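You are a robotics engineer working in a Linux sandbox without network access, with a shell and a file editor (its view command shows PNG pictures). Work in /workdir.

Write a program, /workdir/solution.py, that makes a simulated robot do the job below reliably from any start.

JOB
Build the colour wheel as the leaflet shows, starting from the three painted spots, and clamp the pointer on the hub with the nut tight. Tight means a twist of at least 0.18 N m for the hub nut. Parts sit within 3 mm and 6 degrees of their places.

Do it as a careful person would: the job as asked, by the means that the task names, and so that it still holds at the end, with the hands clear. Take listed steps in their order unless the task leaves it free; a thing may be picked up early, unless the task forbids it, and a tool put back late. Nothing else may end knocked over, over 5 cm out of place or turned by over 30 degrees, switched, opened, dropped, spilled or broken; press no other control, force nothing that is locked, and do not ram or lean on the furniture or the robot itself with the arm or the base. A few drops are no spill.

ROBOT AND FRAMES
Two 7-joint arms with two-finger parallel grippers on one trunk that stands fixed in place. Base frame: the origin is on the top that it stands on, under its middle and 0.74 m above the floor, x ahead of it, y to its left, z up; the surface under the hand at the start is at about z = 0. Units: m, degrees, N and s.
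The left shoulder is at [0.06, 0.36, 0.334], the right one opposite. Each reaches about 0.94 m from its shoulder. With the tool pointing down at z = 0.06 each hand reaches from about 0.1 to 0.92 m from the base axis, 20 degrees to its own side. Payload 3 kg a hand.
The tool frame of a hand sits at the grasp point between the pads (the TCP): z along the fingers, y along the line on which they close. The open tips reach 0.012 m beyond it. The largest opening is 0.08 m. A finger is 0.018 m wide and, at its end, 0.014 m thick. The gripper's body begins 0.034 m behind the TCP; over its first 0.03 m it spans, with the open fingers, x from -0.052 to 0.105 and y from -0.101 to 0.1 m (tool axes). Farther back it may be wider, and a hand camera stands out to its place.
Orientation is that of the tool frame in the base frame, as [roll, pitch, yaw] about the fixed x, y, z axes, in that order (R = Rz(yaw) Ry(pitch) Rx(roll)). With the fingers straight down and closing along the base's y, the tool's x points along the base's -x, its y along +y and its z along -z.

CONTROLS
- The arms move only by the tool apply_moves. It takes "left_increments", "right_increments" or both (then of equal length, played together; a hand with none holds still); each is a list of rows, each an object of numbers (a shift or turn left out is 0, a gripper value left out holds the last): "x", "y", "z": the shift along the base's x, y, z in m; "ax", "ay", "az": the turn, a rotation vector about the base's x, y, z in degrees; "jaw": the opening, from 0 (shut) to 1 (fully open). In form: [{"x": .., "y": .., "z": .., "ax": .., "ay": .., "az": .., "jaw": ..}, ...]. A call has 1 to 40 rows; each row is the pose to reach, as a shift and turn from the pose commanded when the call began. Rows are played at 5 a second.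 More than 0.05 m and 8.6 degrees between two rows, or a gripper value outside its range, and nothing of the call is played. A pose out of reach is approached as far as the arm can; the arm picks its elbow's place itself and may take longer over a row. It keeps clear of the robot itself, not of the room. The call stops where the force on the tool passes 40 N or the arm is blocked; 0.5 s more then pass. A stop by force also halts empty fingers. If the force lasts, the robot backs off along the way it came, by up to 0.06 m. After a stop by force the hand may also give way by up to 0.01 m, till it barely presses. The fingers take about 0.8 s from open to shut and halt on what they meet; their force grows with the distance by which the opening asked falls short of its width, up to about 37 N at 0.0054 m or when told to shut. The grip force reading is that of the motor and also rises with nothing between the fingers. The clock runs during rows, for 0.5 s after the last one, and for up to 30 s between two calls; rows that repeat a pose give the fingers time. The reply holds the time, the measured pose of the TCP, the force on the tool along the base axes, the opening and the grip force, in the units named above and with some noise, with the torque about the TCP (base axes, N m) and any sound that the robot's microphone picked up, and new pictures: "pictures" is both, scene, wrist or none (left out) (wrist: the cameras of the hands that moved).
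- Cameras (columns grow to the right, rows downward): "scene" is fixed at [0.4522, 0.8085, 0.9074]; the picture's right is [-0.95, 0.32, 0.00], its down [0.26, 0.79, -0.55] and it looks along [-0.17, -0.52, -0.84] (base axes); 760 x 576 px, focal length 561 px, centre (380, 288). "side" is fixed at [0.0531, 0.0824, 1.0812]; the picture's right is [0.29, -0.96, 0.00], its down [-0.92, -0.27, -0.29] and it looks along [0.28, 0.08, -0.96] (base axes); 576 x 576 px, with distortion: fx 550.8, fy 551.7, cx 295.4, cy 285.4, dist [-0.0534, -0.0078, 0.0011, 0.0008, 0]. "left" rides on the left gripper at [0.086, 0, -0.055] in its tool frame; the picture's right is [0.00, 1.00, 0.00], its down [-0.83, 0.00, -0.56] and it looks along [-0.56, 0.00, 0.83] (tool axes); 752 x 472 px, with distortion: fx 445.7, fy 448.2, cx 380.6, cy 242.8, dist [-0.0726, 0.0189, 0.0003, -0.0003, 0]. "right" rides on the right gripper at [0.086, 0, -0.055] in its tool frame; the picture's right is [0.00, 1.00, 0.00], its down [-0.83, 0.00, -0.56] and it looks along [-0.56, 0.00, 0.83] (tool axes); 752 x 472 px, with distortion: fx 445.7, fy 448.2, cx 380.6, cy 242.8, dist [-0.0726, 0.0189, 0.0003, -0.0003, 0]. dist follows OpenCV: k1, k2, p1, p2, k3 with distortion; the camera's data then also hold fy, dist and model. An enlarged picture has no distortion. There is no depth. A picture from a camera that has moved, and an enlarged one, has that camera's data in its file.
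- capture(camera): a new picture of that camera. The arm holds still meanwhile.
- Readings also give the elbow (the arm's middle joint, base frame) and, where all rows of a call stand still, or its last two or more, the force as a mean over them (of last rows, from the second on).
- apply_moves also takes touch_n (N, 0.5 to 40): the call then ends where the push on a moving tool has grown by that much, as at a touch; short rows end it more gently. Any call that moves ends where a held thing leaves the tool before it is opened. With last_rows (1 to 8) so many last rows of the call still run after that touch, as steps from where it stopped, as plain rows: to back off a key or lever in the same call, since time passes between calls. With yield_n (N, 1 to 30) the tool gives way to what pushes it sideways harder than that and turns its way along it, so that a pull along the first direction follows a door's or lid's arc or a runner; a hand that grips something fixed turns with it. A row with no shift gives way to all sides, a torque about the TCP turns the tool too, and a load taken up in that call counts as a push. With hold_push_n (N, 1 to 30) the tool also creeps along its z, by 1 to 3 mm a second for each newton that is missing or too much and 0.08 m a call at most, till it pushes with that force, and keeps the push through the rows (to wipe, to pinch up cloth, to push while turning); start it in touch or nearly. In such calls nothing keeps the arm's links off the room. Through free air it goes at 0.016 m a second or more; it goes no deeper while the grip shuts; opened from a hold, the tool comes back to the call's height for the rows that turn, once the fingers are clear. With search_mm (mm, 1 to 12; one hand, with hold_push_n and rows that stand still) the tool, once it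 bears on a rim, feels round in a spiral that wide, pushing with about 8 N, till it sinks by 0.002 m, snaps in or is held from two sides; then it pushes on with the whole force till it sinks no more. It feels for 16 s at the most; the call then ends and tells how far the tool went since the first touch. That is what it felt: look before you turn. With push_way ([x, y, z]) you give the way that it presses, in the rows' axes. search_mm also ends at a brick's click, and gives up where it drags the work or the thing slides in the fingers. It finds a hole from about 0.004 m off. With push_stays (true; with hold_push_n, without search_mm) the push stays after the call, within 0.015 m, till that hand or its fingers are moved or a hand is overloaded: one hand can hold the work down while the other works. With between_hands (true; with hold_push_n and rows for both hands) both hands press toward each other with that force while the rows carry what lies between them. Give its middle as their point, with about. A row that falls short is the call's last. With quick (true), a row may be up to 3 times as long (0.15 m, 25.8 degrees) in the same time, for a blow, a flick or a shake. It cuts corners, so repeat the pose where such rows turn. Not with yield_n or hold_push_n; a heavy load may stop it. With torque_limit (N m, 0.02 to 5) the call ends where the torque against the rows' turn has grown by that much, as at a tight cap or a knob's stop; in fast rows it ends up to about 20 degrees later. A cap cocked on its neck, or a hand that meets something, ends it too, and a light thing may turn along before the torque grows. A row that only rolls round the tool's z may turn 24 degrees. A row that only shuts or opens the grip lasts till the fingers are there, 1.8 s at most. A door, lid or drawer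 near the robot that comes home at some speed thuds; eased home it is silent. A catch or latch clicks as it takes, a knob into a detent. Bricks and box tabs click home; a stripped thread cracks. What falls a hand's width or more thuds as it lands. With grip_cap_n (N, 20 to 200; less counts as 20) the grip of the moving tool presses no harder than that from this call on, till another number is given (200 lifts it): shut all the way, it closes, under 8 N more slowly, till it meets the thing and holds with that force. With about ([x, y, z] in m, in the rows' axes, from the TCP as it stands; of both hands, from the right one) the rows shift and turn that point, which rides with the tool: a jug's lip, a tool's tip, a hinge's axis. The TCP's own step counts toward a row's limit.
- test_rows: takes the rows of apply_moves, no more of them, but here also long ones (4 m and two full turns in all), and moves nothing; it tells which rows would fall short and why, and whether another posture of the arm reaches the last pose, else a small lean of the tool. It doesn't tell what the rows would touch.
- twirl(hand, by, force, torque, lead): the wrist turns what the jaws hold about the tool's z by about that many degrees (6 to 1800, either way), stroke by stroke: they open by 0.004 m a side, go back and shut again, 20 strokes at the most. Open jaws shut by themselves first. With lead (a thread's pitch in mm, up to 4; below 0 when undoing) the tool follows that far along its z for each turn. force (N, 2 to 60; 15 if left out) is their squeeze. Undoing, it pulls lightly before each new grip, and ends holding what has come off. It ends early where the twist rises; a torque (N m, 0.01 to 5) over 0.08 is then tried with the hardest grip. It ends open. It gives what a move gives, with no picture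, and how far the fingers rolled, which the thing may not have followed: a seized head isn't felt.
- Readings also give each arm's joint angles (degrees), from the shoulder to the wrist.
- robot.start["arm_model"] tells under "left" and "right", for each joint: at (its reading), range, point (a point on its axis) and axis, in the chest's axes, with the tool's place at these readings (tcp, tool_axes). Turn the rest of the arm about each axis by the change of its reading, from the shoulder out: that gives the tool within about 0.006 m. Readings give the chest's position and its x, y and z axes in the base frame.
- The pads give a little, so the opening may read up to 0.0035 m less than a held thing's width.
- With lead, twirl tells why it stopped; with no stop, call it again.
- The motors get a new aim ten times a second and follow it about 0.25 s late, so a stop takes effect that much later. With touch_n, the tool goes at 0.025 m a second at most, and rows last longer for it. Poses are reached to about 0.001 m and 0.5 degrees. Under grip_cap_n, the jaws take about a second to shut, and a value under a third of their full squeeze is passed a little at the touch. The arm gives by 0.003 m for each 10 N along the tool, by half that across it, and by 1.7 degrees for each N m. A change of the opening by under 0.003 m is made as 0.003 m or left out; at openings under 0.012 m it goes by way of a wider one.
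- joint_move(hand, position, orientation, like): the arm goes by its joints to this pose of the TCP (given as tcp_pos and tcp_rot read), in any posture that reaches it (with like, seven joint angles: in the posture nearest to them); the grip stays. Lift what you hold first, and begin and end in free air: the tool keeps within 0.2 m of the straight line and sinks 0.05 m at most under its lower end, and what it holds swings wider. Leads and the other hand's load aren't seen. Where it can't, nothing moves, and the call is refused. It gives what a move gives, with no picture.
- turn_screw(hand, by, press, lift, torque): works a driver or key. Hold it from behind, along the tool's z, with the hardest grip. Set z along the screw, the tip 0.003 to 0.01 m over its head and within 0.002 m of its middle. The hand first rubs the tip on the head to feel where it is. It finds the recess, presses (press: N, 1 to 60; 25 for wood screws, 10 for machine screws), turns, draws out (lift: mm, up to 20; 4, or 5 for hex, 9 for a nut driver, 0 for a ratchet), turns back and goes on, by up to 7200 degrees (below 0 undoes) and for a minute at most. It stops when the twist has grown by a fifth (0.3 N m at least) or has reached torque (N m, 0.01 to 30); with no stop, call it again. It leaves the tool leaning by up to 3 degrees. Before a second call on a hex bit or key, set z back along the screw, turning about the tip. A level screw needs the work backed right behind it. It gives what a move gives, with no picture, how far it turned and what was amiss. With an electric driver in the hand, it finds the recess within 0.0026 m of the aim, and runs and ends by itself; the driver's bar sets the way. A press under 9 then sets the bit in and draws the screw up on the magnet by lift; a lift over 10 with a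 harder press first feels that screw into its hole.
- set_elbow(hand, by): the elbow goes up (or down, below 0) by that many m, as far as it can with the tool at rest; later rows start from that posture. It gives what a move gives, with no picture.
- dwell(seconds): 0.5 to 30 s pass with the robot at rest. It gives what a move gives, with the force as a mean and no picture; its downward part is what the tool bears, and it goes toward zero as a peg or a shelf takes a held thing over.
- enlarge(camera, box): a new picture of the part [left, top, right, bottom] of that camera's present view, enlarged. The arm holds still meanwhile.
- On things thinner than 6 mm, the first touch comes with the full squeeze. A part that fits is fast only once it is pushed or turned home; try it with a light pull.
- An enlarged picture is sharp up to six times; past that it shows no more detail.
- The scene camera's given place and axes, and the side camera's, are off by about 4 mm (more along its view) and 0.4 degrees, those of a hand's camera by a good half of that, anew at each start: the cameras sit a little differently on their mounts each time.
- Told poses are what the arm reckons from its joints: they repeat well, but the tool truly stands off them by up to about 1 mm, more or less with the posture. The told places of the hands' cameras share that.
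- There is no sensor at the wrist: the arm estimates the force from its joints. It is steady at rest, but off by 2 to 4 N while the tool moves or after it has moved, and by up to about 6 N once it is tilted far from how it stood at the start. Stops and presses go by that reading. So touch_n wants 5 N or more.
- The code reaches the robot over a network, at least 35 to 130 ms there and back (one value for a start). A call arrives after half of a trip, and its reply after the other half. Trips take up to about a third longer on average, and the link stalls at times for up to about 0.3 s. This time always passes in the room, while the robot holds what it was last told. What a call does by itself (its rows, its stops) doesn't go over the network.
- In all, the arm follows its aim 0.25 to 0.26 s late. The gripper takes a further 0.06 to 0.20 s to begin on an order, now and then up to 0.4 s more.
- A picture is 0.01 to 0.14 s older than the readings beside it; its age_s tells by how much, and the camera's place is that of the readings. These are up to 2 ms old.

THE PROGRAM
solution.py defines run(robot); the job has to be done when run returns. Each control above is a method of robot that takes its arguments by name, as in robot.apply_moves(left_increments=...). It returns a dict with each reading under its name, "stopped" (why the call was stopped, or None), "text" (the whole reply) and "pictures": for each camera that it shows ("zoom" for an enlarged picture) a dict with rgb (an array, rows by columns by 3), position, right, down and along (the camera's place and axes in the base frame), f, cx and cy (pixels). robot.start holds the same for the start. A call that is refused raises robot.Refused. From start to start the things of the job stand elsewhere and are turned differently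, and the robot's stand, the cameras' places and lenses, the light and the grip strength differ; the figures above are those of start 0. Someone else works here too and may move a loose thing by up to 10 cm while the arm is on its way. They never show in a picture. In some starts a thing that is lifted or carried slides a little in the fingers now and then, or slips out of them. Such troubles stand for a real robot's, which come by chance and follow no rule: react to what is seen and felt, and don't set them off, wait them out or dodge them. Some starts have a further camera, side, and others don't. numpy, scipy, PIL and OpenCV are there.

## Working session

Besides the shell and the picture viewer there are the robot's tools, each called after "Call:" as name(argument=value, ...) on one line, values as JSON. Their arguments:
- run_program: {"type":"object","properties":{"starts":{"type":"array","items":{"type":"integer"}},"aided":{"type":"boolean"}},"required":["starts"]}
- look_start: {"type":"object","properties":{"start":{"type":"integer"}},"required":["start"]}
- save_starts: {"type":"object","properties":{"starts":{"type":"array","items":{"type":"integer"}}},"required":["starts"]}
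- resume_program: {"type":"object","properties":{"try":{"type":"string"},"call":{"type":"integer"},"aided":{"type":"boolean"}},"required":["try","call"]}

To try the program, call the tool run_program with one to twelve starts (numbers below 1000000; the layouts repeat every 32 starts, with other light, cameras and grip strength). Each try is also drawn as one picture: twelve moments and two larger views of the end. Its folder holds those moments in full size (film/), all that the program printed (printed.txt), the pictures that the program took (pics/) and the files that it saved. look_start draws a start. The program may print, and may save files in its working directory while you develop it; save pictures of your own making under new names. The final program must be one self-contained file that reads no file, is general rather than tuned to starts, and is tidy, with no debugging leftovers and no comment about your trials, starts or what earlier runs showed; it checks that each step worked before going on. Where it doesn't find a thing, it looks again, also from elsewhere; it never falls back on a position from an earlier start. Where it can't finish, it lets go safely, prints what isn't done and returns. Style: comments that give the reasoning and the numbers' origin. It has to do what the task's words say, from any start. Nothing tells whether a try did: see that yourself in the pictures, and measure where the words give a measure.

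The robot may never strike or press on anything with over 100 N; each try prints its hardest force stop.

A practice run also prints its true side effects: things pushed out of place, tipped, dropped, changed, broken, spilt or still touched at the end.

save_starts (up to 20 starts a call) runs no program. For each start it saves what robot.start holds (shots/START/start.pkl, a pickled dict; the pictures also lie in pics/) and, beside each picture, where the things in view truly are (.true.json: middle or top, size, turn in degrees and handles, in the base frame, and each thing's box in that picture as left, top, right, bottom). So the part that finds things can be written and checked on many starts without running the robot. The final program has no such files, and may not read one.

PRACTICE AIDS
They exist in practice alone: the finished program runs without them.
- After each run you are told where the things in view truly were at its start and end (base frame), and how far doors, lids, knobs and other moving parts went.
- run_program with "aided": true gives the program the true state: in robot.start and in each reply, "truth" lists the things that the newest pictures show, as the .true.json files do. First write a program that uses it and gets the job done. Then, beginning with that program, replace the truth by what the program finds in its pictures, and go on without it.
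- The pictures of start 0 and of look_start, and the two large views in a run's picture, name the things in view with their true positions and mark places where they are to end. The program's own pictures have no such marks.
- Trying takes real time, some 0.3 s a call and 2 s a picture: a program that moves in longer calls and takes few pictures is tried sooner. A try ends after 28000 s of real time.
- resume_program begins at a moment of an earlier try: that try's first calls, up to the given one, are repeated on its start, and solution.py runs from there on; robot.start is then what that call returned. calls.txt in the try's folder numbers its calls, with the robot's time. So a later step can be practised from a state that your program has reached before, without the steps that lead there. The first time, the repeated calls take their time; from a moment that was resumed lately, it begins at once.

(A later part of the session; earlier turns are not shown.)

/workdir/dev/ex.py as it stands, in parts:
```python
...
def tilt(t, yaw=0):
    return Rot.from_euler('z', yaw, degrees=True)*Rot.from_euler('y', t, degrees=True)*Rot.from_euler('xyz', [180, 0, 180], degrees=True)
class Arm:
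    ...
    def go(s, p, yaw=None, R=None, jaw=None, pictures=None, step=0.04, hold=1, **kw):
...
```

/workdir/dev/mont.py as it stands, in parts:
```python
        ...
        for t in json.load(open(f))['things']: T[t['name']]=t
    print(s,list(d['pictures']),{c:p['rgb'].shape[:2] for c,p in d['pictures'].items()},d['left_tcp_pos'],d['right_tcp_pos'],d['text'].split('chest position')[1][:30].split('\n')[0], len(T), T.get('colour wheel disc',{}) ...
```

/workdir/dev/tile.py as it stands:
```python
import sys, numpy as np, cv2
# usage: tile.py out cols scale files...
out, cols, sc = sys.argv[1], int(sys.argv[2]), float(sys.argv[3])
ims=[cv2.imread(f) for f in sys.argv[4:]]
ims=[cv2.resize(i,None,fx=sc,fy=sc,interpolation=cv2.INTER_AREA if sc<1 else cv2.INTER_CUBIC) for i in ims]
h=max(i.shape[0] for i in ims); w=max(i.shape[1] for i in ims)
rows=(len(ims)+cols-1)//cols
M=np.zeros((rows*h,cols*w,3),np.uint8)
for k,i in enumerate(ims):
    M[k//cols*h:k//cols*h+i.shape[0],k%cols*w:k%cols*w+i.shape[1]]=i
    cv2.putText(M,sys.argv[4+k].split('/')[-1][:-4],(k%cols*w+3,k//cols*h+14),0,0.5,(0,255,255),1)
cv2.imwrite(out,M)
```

```bash
cd /workdir; head -14 runs/005_start0/printed.txt; ls runs/005_start0/pics/*.png | tr '\n' ' '
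```

```text
right [ 0.35 -0.25  0.3 ] None [0.3496, -0.2499, 0.2997] [179.9, 0.0, -180.0] [1.4, -0.5, -2.3] 0.0801 0.0 [23.1, -42.7, -2.4, 161.9, -1.8, 60.7, 22.3] 2.8
left [0.314 0.2   0.18 ] None [0.3136, 0.2002, 0.1795] [179.9, -0.1, 179.9] [1.0, -0.6, 2.2] 0.0801 0.2 [50.0, -30.1, -23.0, 172.4, -19.0, 37.3, 45.1] 5.5
left [0.3345 0.1645 0.18  ] None [0.335, 0.1641, 0.1798] [-179.8, 0.0, -120.1] [1.1, 0.5, 1.8] 0.0801 0.1 [44.2, -20.9, -10.2, 166.6, -6.6, 34.1, 100.0] 8.4
left [0.3755 0.1645 0.18  ] None [0.3757, 0.164, 0.1798] [179.8, 0.0, -60.2] [1.1, -1.4, 0.7] 0.0801 0.0 [-31.5, -33.6, 69.8, 157.3, 46.4, 46.1, 118.4] 11.2
left [0.3576 0.2045 0.1   ] None [0.3582, 0.2046, 0.0997] [180.0, 0.0, -119.8] [0.9, -1.7, 2.6] 0.0801 0.1 [-43.1, -10.3, 79.5, 165.9, 32.9, 18.9, 65.0] 13.9
left [0.3602 0.2    0.1   ] None [0.3602, 0.2, 0.0996] [-180.0, -0.2, -179.7] [0.8, -0.1, 1.8] 0.0801 0.1 [-33.7, -5.6, 66.7, 166.2, 18.3, 16.9, 15.5] 16.7
left [0.3576 0.1955 0.1   ] None [0.3572, 0.1954, 0.1002] [-179.9, 0.1, 120.2] [1.6, -1.0, 0.5] 0.0801 0.0 [-22.6, -4.5, 55.2, 166.6, 13.5, 16.4, -40.2] 19.6
left [0.3524 0.1955 0.1   ] None [0.3528, 0.1957, 0.0998] [-179.9, 0.2, 60.1] [1.5, -0.5, 0.8] 0.0801 0.0 [-12.7, -4.4, 45.2, 167.3, 11.8, 16.2, -98.9] 22.4
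left [0.3729 0.2    0.14  ] None [0.3732, 0.2001, 0.1401] [-179.9, -0.1, 0.0] [0.6, -1.8, -0.8] 0.0801 0.1 [-4.0, -11.9, 34.9, 164.7, 15.4, 25.9, -163.6] 25.1
left [0.355  0.2526 0.2   ] None [0.3552, 0.2527, 0.2001] [179.9, 0.0, 90.1] [2.1, -2.4, 0.2] 0.0801 0.0 [-14.9, -36.3, 41.9, 168.0, 33.4, 45.8, -93.6] 28.8
left [0.2736 0.2    0.25  ] None [0.2734, 0.1996, 0.2494] [179.9, -0.1, -179.8] [1.9, 0.0, 1.3] 0.0801 0.1 [-10.9, -70.2, 51.5, 169.1, 49.0, 77.2, -1.9] 32.4
left [0.355 0.42  0.2  ] None [0.2955, 0.2542, 0.2386] [-174.4, 7.8, 158.5] [0.3, -1.3, 1.0] 0.0801 0.2 [-36.6, -98.7, 60.8, 173.8, 71.5, 101.2, -51.0] 34.2
left [0.355 0.36  0.1  ] None [0.2977, 0.2488, 0.231] [-174.4, 7.2, 158.6] [1.7, -1.3, 2.0] 0.0801 0.1 [-36.0, -98.1, 63.1, 173.5, 73.4, 100.7, -50.2] 35.0
left [0.355 0.36  0.2  ] None [0.2969, 0.2493, 0.3308] [-174.4, 7.3, 158.5] [0.9, -1.9, 0.0] 0.0801 0.0 [-34.6, -84.8, 40.8, 163.9, 50.1, 95.9, -44.8] 36.5
runs/005_start0/pics/000_left.png runs/005_start0/pics/000_right.png runs/005_start0/pics/000_scene.png runs/005_start0/pics/000_side.png runs/005_start0/pics/002_left.png runs/005_start0/pics/004_zoom.png runs/005_start0/pics/005_left.png runs/005_start0/pics/006_left.png runs/005_start0/pics/008_left.png runs/005_start0/pics/009_left.png runs/005_start0/pics/011_zoom.png runs/005_start0/pics/012_left.png runs/005_start0/pics/013_left.png runs/005_start0/pics/015_left.png runs/005_start0/pics/016_zoom.png runs/005_start0/pics/017_left.png runs/005_start0/pics/019_left.png runs/005_start0/pics/020_zoom.png runs/005_start0/pics/023_left.png runs/005_start0/pics/024_zoom.png runs/005_start0/pics/025_zoom.png runs/005_start0/pics/028_left.png runs/005_start0/pics/031_left.png runs/005_start0/pics/032_left.png runs/005_start0/pics/035_right.png runs/005_start0/pics/037_zoom.png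 runs/005_start0/pics/038_right.png runs/005_start0/pics/039_right.png runs/005_start0/pics/041_right.png runs/005_start0/pics/041_scene.png 
```

```bash
cd /workdir; cat > dev/lib.py <<'E'
import json, numpy as np, cv2, glob, pickle
from PIL import Image
from scipy.spatial.transform import Rotation as Rot
def load(path):
    path=path.replace('.png','')
    d=json.load(open(path+'.json'))
    for k in ('position','right','down','along','dist'):
        if k in d: d[k]=np.array(d[k],float)
    d['rgb']=np.array(Image.open(path+'.png').convert('RGB'))
    return d
class Cam:
    def __init__(s,d):
        s.p=np.array(d['position'],float); R=np.array([d['right'],d['down'],d['along']],float)
        u,_,vt=np.linalg.svd(R); s.R=u@vt
        s.f=np.array([d['f'],d.get('fy',d['f'])]); s.c=np.array([d['cx'],d['cy']]); s.k=np.array(d.get('dist',np.zeros(5)),float); s.rgb=d['rgb']
    def proj(s,P):
        q=(np.asarray(P)-s.p)@s.R.T; z=np.maximum(q[...,2],1e-4); x=q[...,0]/z; y=q[...,1]/z
        k1,k2,p1,p2,k3=s.k; r=x*x+y*y; g=1+r*(k1+r*(k2+r*k3))
        return np.stack([x*g+2*p1*x*y+p2*(r+2*x*x), y*g+p1*(r+2*y*y)+2*p2*x*y],-1)*s.f+s.c
    def ray(s,uv):
        uv=np.asarray(uv,float); K=np.array([[s.f[0],0,s.c[0]],[0,s.f[1],s.c[1]],[0,0,1]])
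        n=cv2.undistortPoints(uv.reshape(-1,1,2),K,s.k).reshape(uv.shape)
        return np.concatenate([n,np.ones(n.shape[:-1]+(1,))],-1)@s.R
    def on(s,uv,z):
        r=s.ray(uv); return s.p+r*((z-s.p[2])/r[...,2])[...,None]
    def ortho(s,c,half,res,z):
        n=int(2*half/res); a=(np.arange(n)-(n-1)/2)*res
        X,Y=np.meshgrid(c[0]-a,c[1]-a,indexing='ij')
        uv=s.proj(np.stack([X,Y,np.full_like(X,z)],-1)).astype(np.float32)
        return cv2.remap(s.rgb,uv[...,0],uv[...,1],cv2.INTER_CUBIC)
def save(p,im): Image.fromarray(np.clip(im,0,255).astype(np.uint8)).save(p)
E
P=runs/005_start0/pics; python3 dev/tile.py view/b.png 2 1 $P/002_left.png $P/004_zoom.png $P/008_left.png $P/015_left.png $P/037_zoom.png $P/039_right.png
```

```text
(no output)
```

View /workdir/view/b.png

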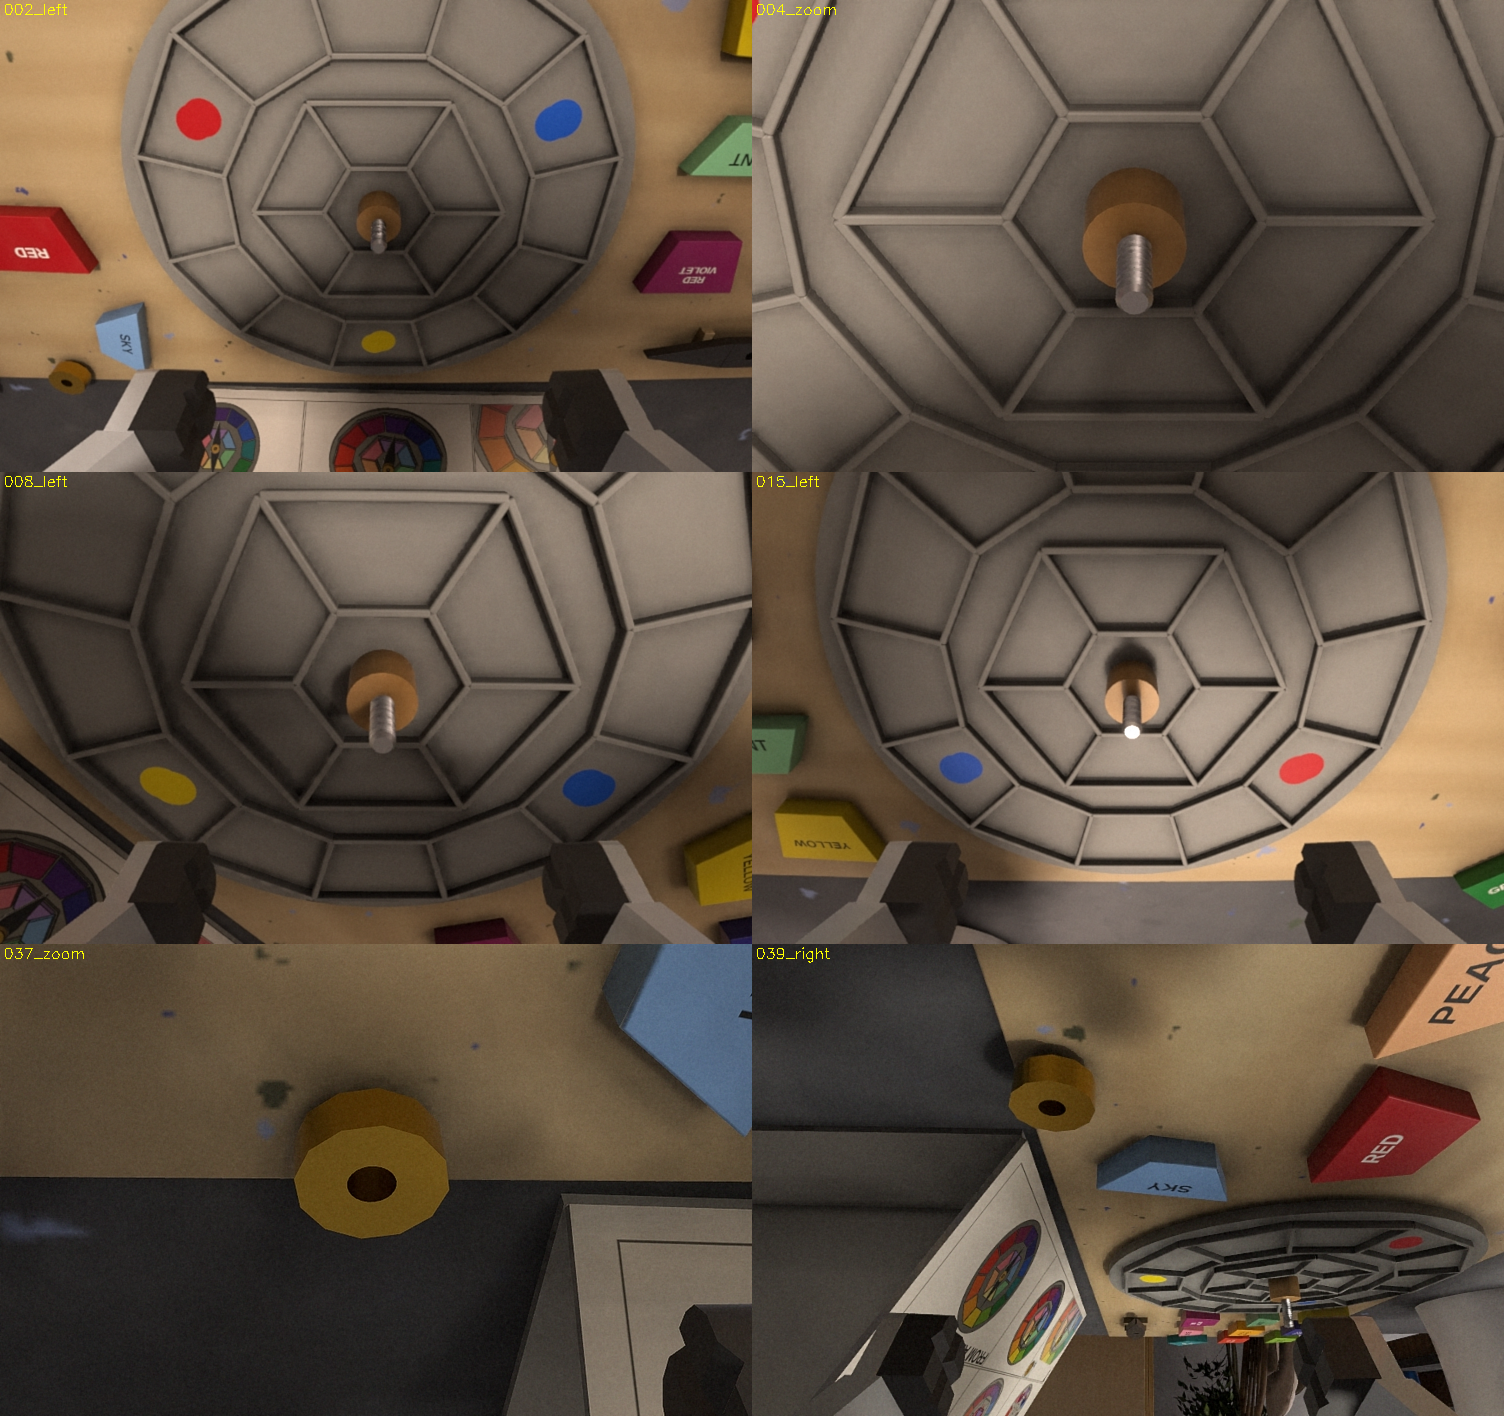

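```bash
cd /workdir; cat > dev/t1.py <<'E'
from lib import *
P='runs/005_start0/pics/'
ims=[]
for n in ('008_left','009_left','013_left','015_left'):
    c=Cam(load(P+n)); ims.append(c.ortho((0.355,0.2),0.15,0.0004,0.014))
save('view/a.png',np.vstack([np.hstack(ims[:2]),np.hstack(ims[2:])])*1.3)
E
PYTHONPATH=dev python3 dev/t1.py
```

```text
Traceback (most recent call last):
  File "/workdir/dev/t1.py", line 1, in <module>
    from lib import *
  File "/workdir/dev/lib.py", line 1, in <module>
    import json, numpy as np, cv2, glob, pickle
ModuleNotFoundError: No module named 'cv2'
```

View /workdir/view/a.png

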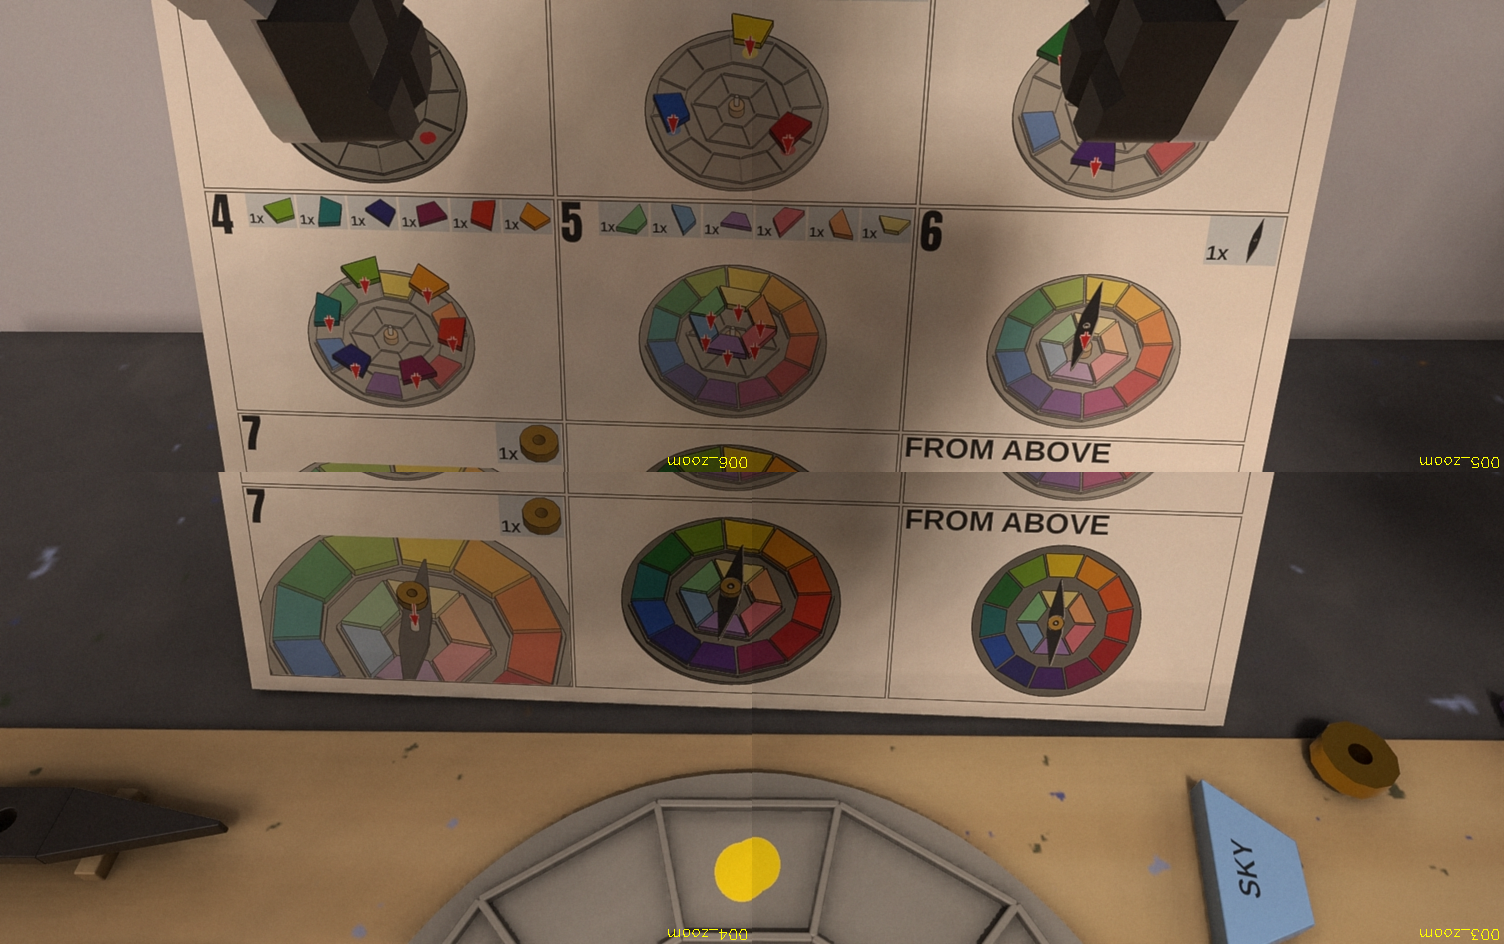

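```bash
cd /workdir; python3 dev/t1.py; python3 -c "
import cv2,scipy,numpy,sys;print(cv2.__version__,scipy.__version__,numpy.__version__,sys.version)"
```

```text
4.12.0 1.16.1 2.3.5 3.13.15 (main, Aug  5 2026, 12:25:43) [GCC 15.3.0]
```

View /workdir/view/a.png

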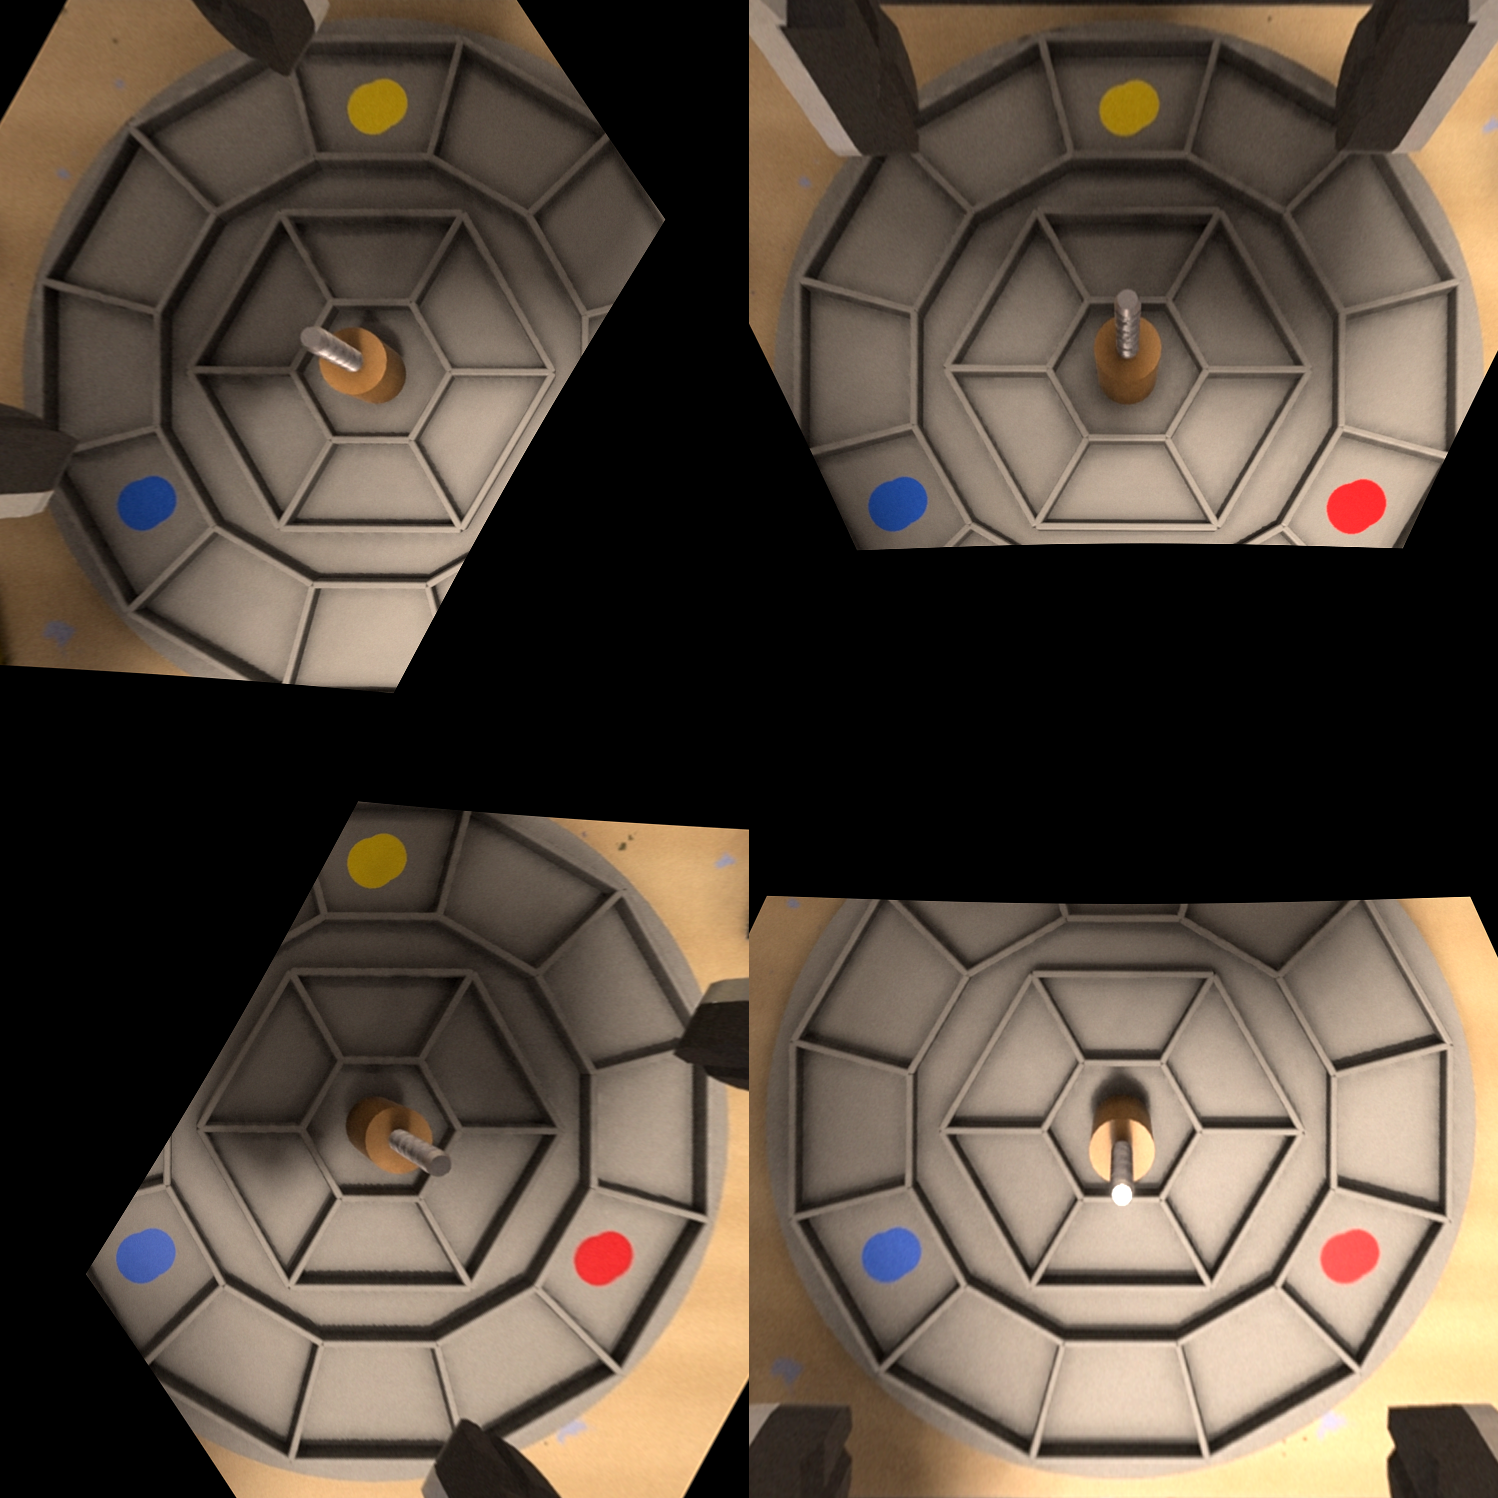

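```bash
cd /workdir; cat > dev/t2.py <<'E'
from lib import *
from scipy.optimize import least_squares
from scipy import ndimage as ndi
P='runs/005_start0/pics/'
names=['002_left','005_left','006_left','008_left','009_left','012_left','013_left','015_left','017_left','019_left']
cams=[Cam(load(P+n)) for n in names]
def model(A):
    pts=[];nrm=[];kind=[]
    for n,ai,ao,ki in ((12,A[1],A[0],0),(6,A[3],A[2],3)):
        for k in range(n):
            a=2*np.pi*k/n; u=np.array([np.cos(a),np.sin(a)]); v=np.array([-u[1],u[0]]); t=np.tan(np.pi/n)
            for ap,kk,m in ((ao,ki,5),(ai,ki+1,3)):
                for s in np.linspace(-.65,.65,m): pts.append(ap*u+s*t*ap*v); nrm.append(u); kind.append(kk)
            b=a+np.pi/n; u=np.array([np.cos(b),np.sin(b)]); v=np.array([-u[1],u[0]])
            for s in np.linspace(.2,.8,4): pts.append((ai+(ao-ai)*s)/np.cos(np.pi/n)*u); nrm.append(v); kind.append(ki+2)
    return np.array(pts),np.array(nrm),np.array(kind)
def place(x,pts,nrm):
    c,s=np.cos(x[2]),np.sin(x[2]); R=np.array([[c,-s],[s,c]])
    return np.c_[pts@R.T+x[:2],np.full(len(pts),x[3])],np.c_[nrm@R.T,np.zeros(len(pts))]
def adj(c,h):
    import copy; d=copy.copy(c); d.p=c.p+h[:3]@c.R; d.R=Rot.from_rotvec(h[3:]).as_matrix()@c.R; return d
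x=np.r_[0.355,0.2,0,0.014,0.1315,0.085,0.063,0.0274,np.zeros(6)]
per=np.zeros((len(cams),3))
for it,rng in enumerate((0.004,0.002,0.0012,0.0012)):
    obs=[]
    pts,nrm,kind=model(x[4:8]); W,N=place(x,pts,nrm)
    for ci,c0 in enumerate(cams):
        c=adj(c0,x[8:]); c.p=c.p+per[ci]; g=np.log(c.rgb.mean(2)+5).astype(np.float32)
        s=np.arange(-60,61)*1e-4; T=np.cross(N,[0,0,1]); 
        Q=W[:,None,None]+s[None,:,None,None]*N[:,None,None]+np.linspace(-.003,.003,7)[None,None,:,None]*T[:,None,None]
        uv=c.proj(Q); ok=(uv[...,0]>1).all((1,2))&(uv[...,0]<750).all((1,2))&(uv[...,1]>1).all((1,2))&(uv[...,1]<470).all((1,2))
        ok&=~((uv[:,60,3,1]>360)&((uv[:,60,3,0]<230)|(uv[:,60,3,0]>530)))
        pr=ndi.map_coordinates(g,[uv[...,1],uv[...,0]],order=1).mean(2)
        d=ndi.gaussian_filter1d(pr,2.5,axis=1,order=1)
        w=15
        up=np.roll(d,w,1); dn=-np.roll(d,-w,1)
        r=np.sqrt(np.maximum(up,0))+np.sqrt(np.maximum(dn,0)); r[:,np.abs(s)>rng]=0
        j=r.argmax(1); i=np.arange(len(W)); ok&=(up[i,j]>0.002)&(dn[i,j]>0.002)
        obs.append((np.where(ok)[0],c.proj(W+s[j][:,None]*N)[ok]))
    def res(y,split=False):
        x=y[:14]; per=y[14:].reshape(-1,3)
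        pts,nrm,kind=model(x[4:8]); W,N=place(x,pts,nrm); out=[]
        for ci,(c0,(i,uv)) in enumerate(zip(cams,obs)):
            c=adj(c0,x[8:]); c.p=c.p+per[ci]; out.append(((c.on(uv,x[3])-W[i])*N[i]).sum(1)/0.0002)
        if split: return out
        return np.r_[np.concatenate(out),x[8:11]/0.003,x[11:]/0.005,per.ravel()/0.0002]
    y=least_squares(res,np.r_[x,per.ravel()],loss='soft_l1',x_scale=1e-3).x; x=y[:14]; per=y[14:].reshape(-1,3)
    print(np.round(x*1000,2)); print([(len(o),round(np.median(abs(o))*.2*1.48,2)) for o in res(y,True)])
print(np.round(per*1000,2))
pickle.dump((x,per),open('dev/cal005.pkl','wb'))
E
python3 dev/t2.py
```

```text
[354.56 199.59  -6.25  17.07 129.48  83.65  61.74  26.86   0.47  -0.49
  -0.49  -1.08  -2.68  -1.76]
[(179, np.float64(0.1)), (186, np.float64(0.11)), (191, np.float64(0.08)), (139, np.float64(0.09)), (134, np.float64(0.08)), (121, np.float64(0.09)), (105, np.float64(0.1)), (166, np.float64(0.09)), (183, np.float64(0.13)), (211, np.float64(0.13))]
[354.56 199.59  -6.59  17.03 129.52  83.68  61.76  26.88   0.47  -0.52
  -0.52  -1.11  -2.61  -2.12]
[(181, np.float64(0.14)), (191, np.float64(0.14)), (195, np.float64(0.12)), (138, np.float64(0.12)), (135, np.float64(0.12)), (124, np.float64(0.12)), (114, np.float64(0.12)), (170, np.float64(0.13)), (184, np.float64(0.14)), (211, np.float64(0.15))]
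[354.56 199.59  -6.41  17.03 129.51  83.67  61.75  26.88   0.46  -0.5
  -0.5   -1.17  -2.68  -1.96]
[(181, np.float64(0.14)), (191, np.float64(0.14)), (194, np.float64(0.12)), (138, np.float64(0.02)), (136, np.float64(0.13)), (125, np.float64(0.14)), (111, np.float64(0.12)), (170, np.float64(0.14)), (184, np.float64(0.14)), (212, np.float64(0.15))]
[354.56 199.58  -6.54  17.   129.53  83.68  61.76  26.88   0.46  -0.51
  -0.52  -1.17  -2.66  -2.08]
[(181, np.float64(0.15)), (191, np.float64(0.14)), (195, np.float64(0.14)), (138, np.float64(0.01)), (136, np.float64(0.14)), (125, np.float64(0.14)), (113, np.float64(0.14)), (170, np.float64(0.14)), (184, np.float64(0.14)), (211, np.float64(0.15))]
[[-0.08 -0.41 -0.12]
 [-0.23 -0.07 -0.03]
 [-0.27  0.06  0.21]
 [ 0.41  0.12 -0.24]
 [-0.01  0.27 -0.1 ]
 [-0.08  0.25 -0.02]
 [-0.07  0.26  0.12]
 [ 0.13 -0.04  0.37]
 [ 0.26 -0.59  0.18]
 [ 0.1  -0.28 -0.29]]
```

```bash
cd /workdir; cat >> dev/lib.py <<'E'
def adj(c,h):
    import copy; d=copy.copy(c); d.p=c.p+h[:3]@c.R; d.R=Rot.from_rotvec(h[3:]).as_matrix()@c.R; return d
def tri(cams,uvs):
    A=np.zeros((3,3)); b=np.zeros(3)
    for c,uv in zip(cams,uvs):
        r=c.ray(np.array(uv,float)); r/=np.linalg.norm(r); M=np.eye(3)-np.outer(r,r); A+=M; b+=M@c.p
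    return np.linalg.solve(A,b)
def grid(im,res,step=0.005):
    im=np.ascontiguousarray(np.clip(im,0,255).astype(np.uint8)); n=im.shape[0]; m=(n-1)/2; o=im.copy()
    for k in range(-40,41):
        p=int(round(m+k*step/res))
        if 0<=p<n:
            cv2.line(o,(p,0),(p,n),(0,255,255) if k else (255,0,0),1); cv2.line(o,(0,p),(n,p),(0,255,255) if k else (255,0,0),1)
    return (0.8*im+0.2*o)
E
cat > dev/t3.py <<'E'
from lib import *
x,per=pickle.load(open('dev/cal005.pkl','rb'))
P='runs/005_start0/pics/'
names=['002_left','005_left','006_left','008_left','009_left','012_left','013_left','015_left','017_left','019_left']
cams=[adj(Cam(load(P+n)),x[8:]) for n in names]
for c,p in zip(cams,per): c.p=c.p+p
for ang,ch in ((0,2),(-120,1),(120,0)):
    cen=x[:2]+0.106*np.array([np.cos(np.radians(ang)),np.sin(np.radians(ang))]); cs=[];us=[]
    for c in cams:
        o=c.ortho(cen,0.02,0.0002,0.012).astype(float)
        if (o.sum(2)==0).any(): continue
        sat=(o.max(2)-o.min(2))/(o.max(2)+1); m=sat>0.4
        if not 7000<m.sum()<13000: continue
        i,j=np.nonzero(m); p=np.r_[cen-(np.array([i.mean(),j.mean()])-99.5)*0.0002,0.012]; cs.append(c); us.append(c.proj(p))
    p=tri(cs,us); print(len(cs),p,np.linalg.norm(p[:2]-x[:2]))
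ims=[]
for z in (0.030,0.032,0.052):
    ims.append(np.hstack([grid(cams[i].ortho(x[:2],0.02,0.0001,z)*1.3,0.0001) for i in (3,4,6,7)]))
save('view/a.png',np.vstack(ims))
E
python3 dev/t3.py
```

```text
8 [0.46196854 0.19890043 0.01297977] 0.10741364723775051
7 [0.30150528 0.10763031 0.0129507 ] 0.10616038275679124
7 [0.30265759 0.29231239 0.01303445] 0.1062640956402233
```

View /workdir/view/a.png

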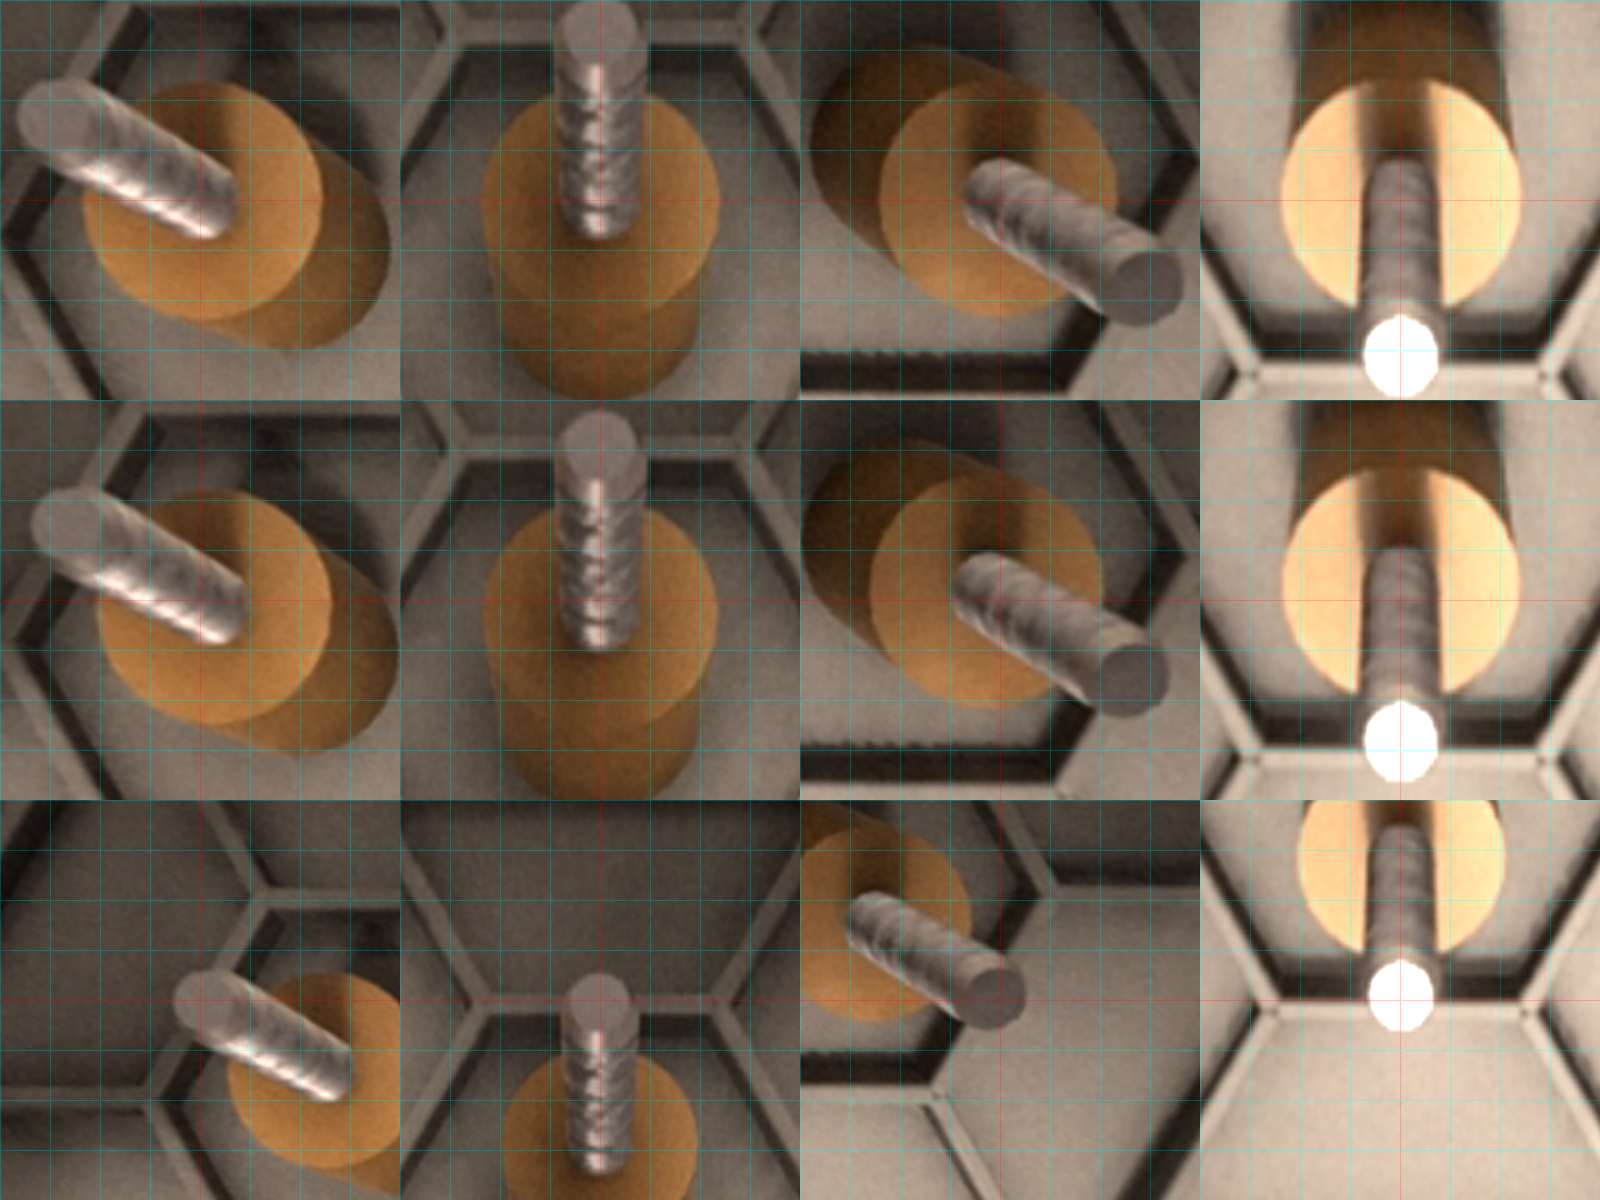

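```bash
cd /workdir; cat > dev/t4.py <<'E'
from lib import *
x,per=pickle.load(open('dev/cal005.pkl','rb'))
P='runs/004_start0/pics/'
L=lambda n,P=P: adj(Cam(load(P+n)),x[8:])
a=L('012_left'); b=Cam(load('shots/0/pics/000_left')); b=adj(b,x[8:]); c7=L('007_left')
# pointer tips, hole
print('tip',tri([a,b],[(144,297),(317.5,228.5)]),tri([a,b],[(609,298),(502,229)]))
print('hole',tri([a,b],[(377,300),(409.5,229.5)]))
ims=[grid(b.ortho((0.395,0.497),0.04,0.0002,0.0167)*1.3,0.0002),grid(b.ortho((0.395,0.405),0.04,0.0002,0.0167)*1.3,0.0002),grid(b.ortho((0.315,0.405),0.04,0.0002,0.0167)*1.3,0.0002)]
r=Cam(load('runs/005_start0/pics/037_zoom')); r2=Cam(load('runs/005_start0/pics/039_right'))
n=tri([r,r2],[(372,240),(300,164)]); print('nut',n)
ims.append(grid(r.ortho(n,0.02,0.0001,n[2])*1.8,0.0001))
h=tri([a,b],[(377,300),(409.5,229.5)])
o=grid(a.ortho(h,0.08,0.0001,h[2])*2,0.0001)[550:1050]
# leaflet corners
c2=L('002_left'); 
p1=tri([c2,c7],[(131,105),(891-752,249)]);p2=tri([c2,c7],[(634,124),(1385-752,262)]); print('leaflet bottom',p1,p2)
print('panel centres',tri([c2,c7],[(216,158),(969-752,304)]),tri([c2,c7],[(385,266),(1138-752,422)]),tri([c2,c7],[(386,168),(1139-752,314)]))
save('view/a.png',np.vstack([np.hstack(ims),o]))
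E
python3 dev/t4.py
```

```text
tip [0.47378022 0.39862008 0.0192711 ] [0.47418761 0.55946209 0.0204662 ]
hole [0.47500208 0.479015   0.019502  ]
nut [ 0.50694291 -0.04416473  0.02028837]
leaflet bottom [ 0.5227287  -0.0011466   0.00522068] [0.53866335 0.41754155 0.00585841]
panel centres [0.55038979 0.07160164 0.04193528] [0.5916475  0.20461742 0.11915383] [0.55750238 0.20612424 0.04617817]
```

View /workdir/view/a.png

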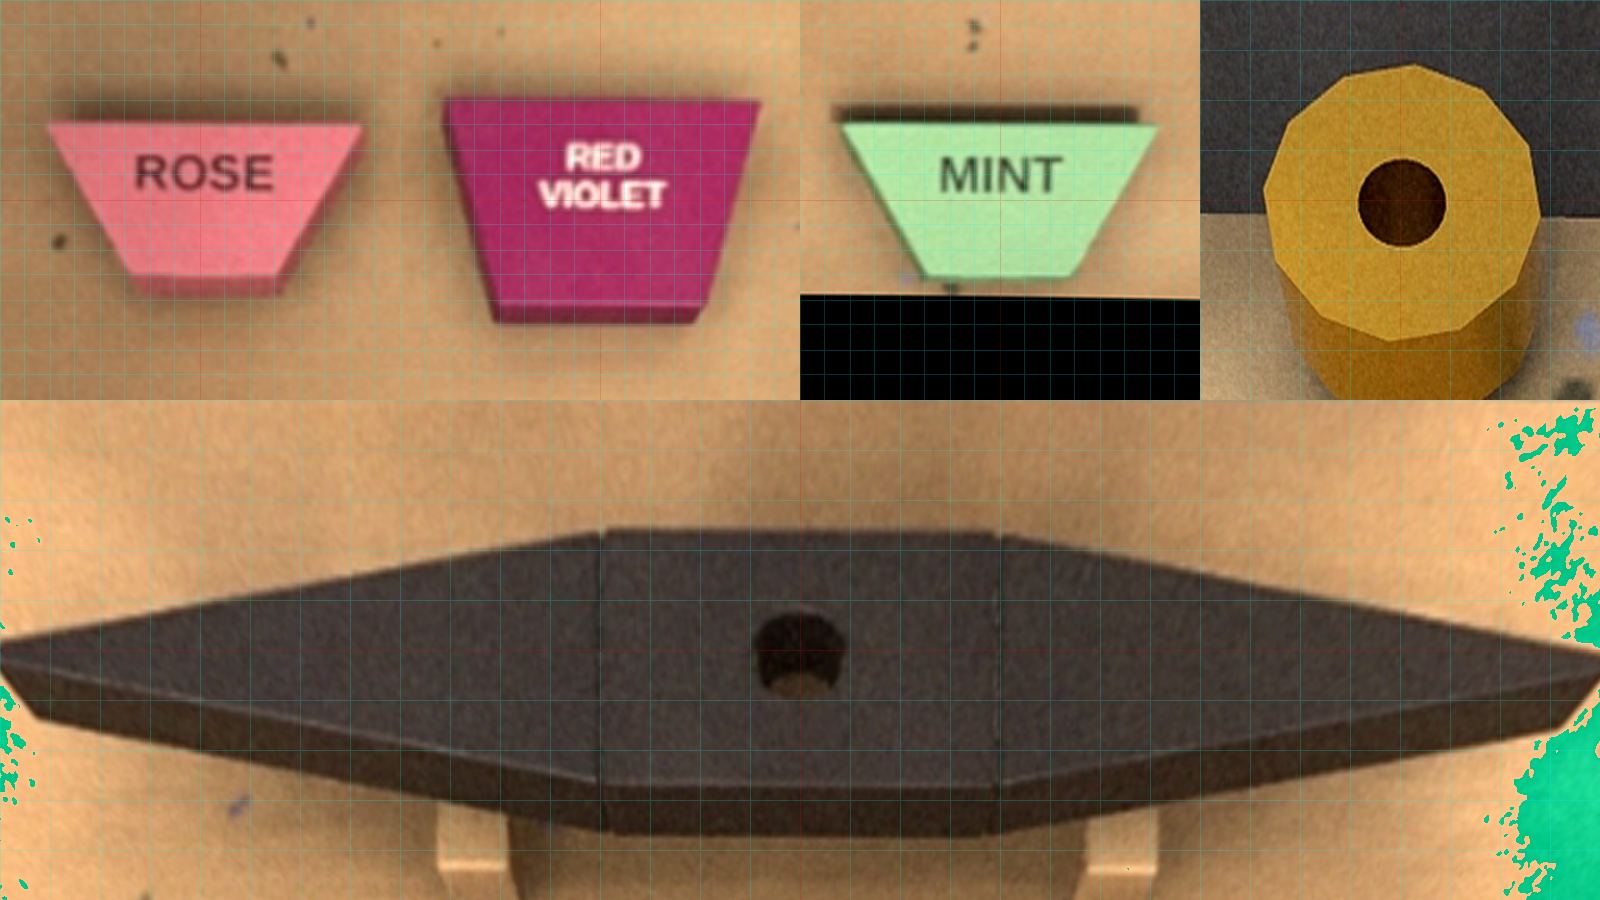

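```bash
cd /workdir; cat dev/ex.py > solution.py; cat >> solution.py <<'E'
def rows_to(A, poses):
    out=[]
    for p,yaw in poses:
        d=np.array(p)-A.p
        out.append(dict(x=float(d[0]),y=float(d[1]),z=float(d[2]),az=float(yaw)))
    return out
def run(robot):
    import time
    L, R = Arm(robot, 'left'), Arm(robot, 'right')
    L.go([0.40, 0.30, 0.30], yaw=90)
    R.go([0.40, -0.05, 0.28], R=tilt(-56,90), pictures='wrist', hold=3)
    L.go([0.40, 0.30, 0.30], yaw=0)
    robot.capture(camera='right')
    L.go([0.40, 0.25, 0.30], yaw=90, jaw=0.5)
    o=robot.capture(camera='right')
    L.go([0.40, 0.30, 0.30], yaw=0, jaw=1)
    R.go([0.40, -0.15, 0.30], R=tilt(0,0))
    L.go([0.36, 0.55, 0.15], yaw=0)
    R.go([0.40, -0.15, 0.15])
    t=time.time()
    for x,y in ((0.30,0.45),(0.25,0.45),(0.2,0.5),(0.18,0.5),(0.22,0.39),(0.2,0.3),(0.25,0.25),(0.2,0.2)):
        for yaw in (-180,-135,-90,-45,0,45,90,135):
            rows=rows_to(L,[((0.36,0.5,0.12),yaw),((x,y,0.10),yaw),((x,y,0.022),yaw)])
            o=robot.test_rows(left_increments=rows)
            print('L',x,y,yaw,o['text'])
    print(time.time()-t)
    L.go([0.30, 0.70, 0.2], yaw=0)
    for d in (0.13,0.15,0.16,0.17,0.18,0.19,0.2):
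      for a in (-15,-35):
        u=np.array([np.cos(np.radians(a)),np.sin(np.radians(a))]); x,y=np.array([0.06,0.36])+d*u
        for yaw in (a+90,a-90,a,a+180):
            rows=rows_to(R,[((0.36,0.1,0.12),yaw),((x,y,0.07),yaw),((x,y,0.03),yaw)])
            o=robot.test_rows(right_increments=rows)
            print('R',d,a,yaw-a,o['text'])
E
```

```text
(no output)
```

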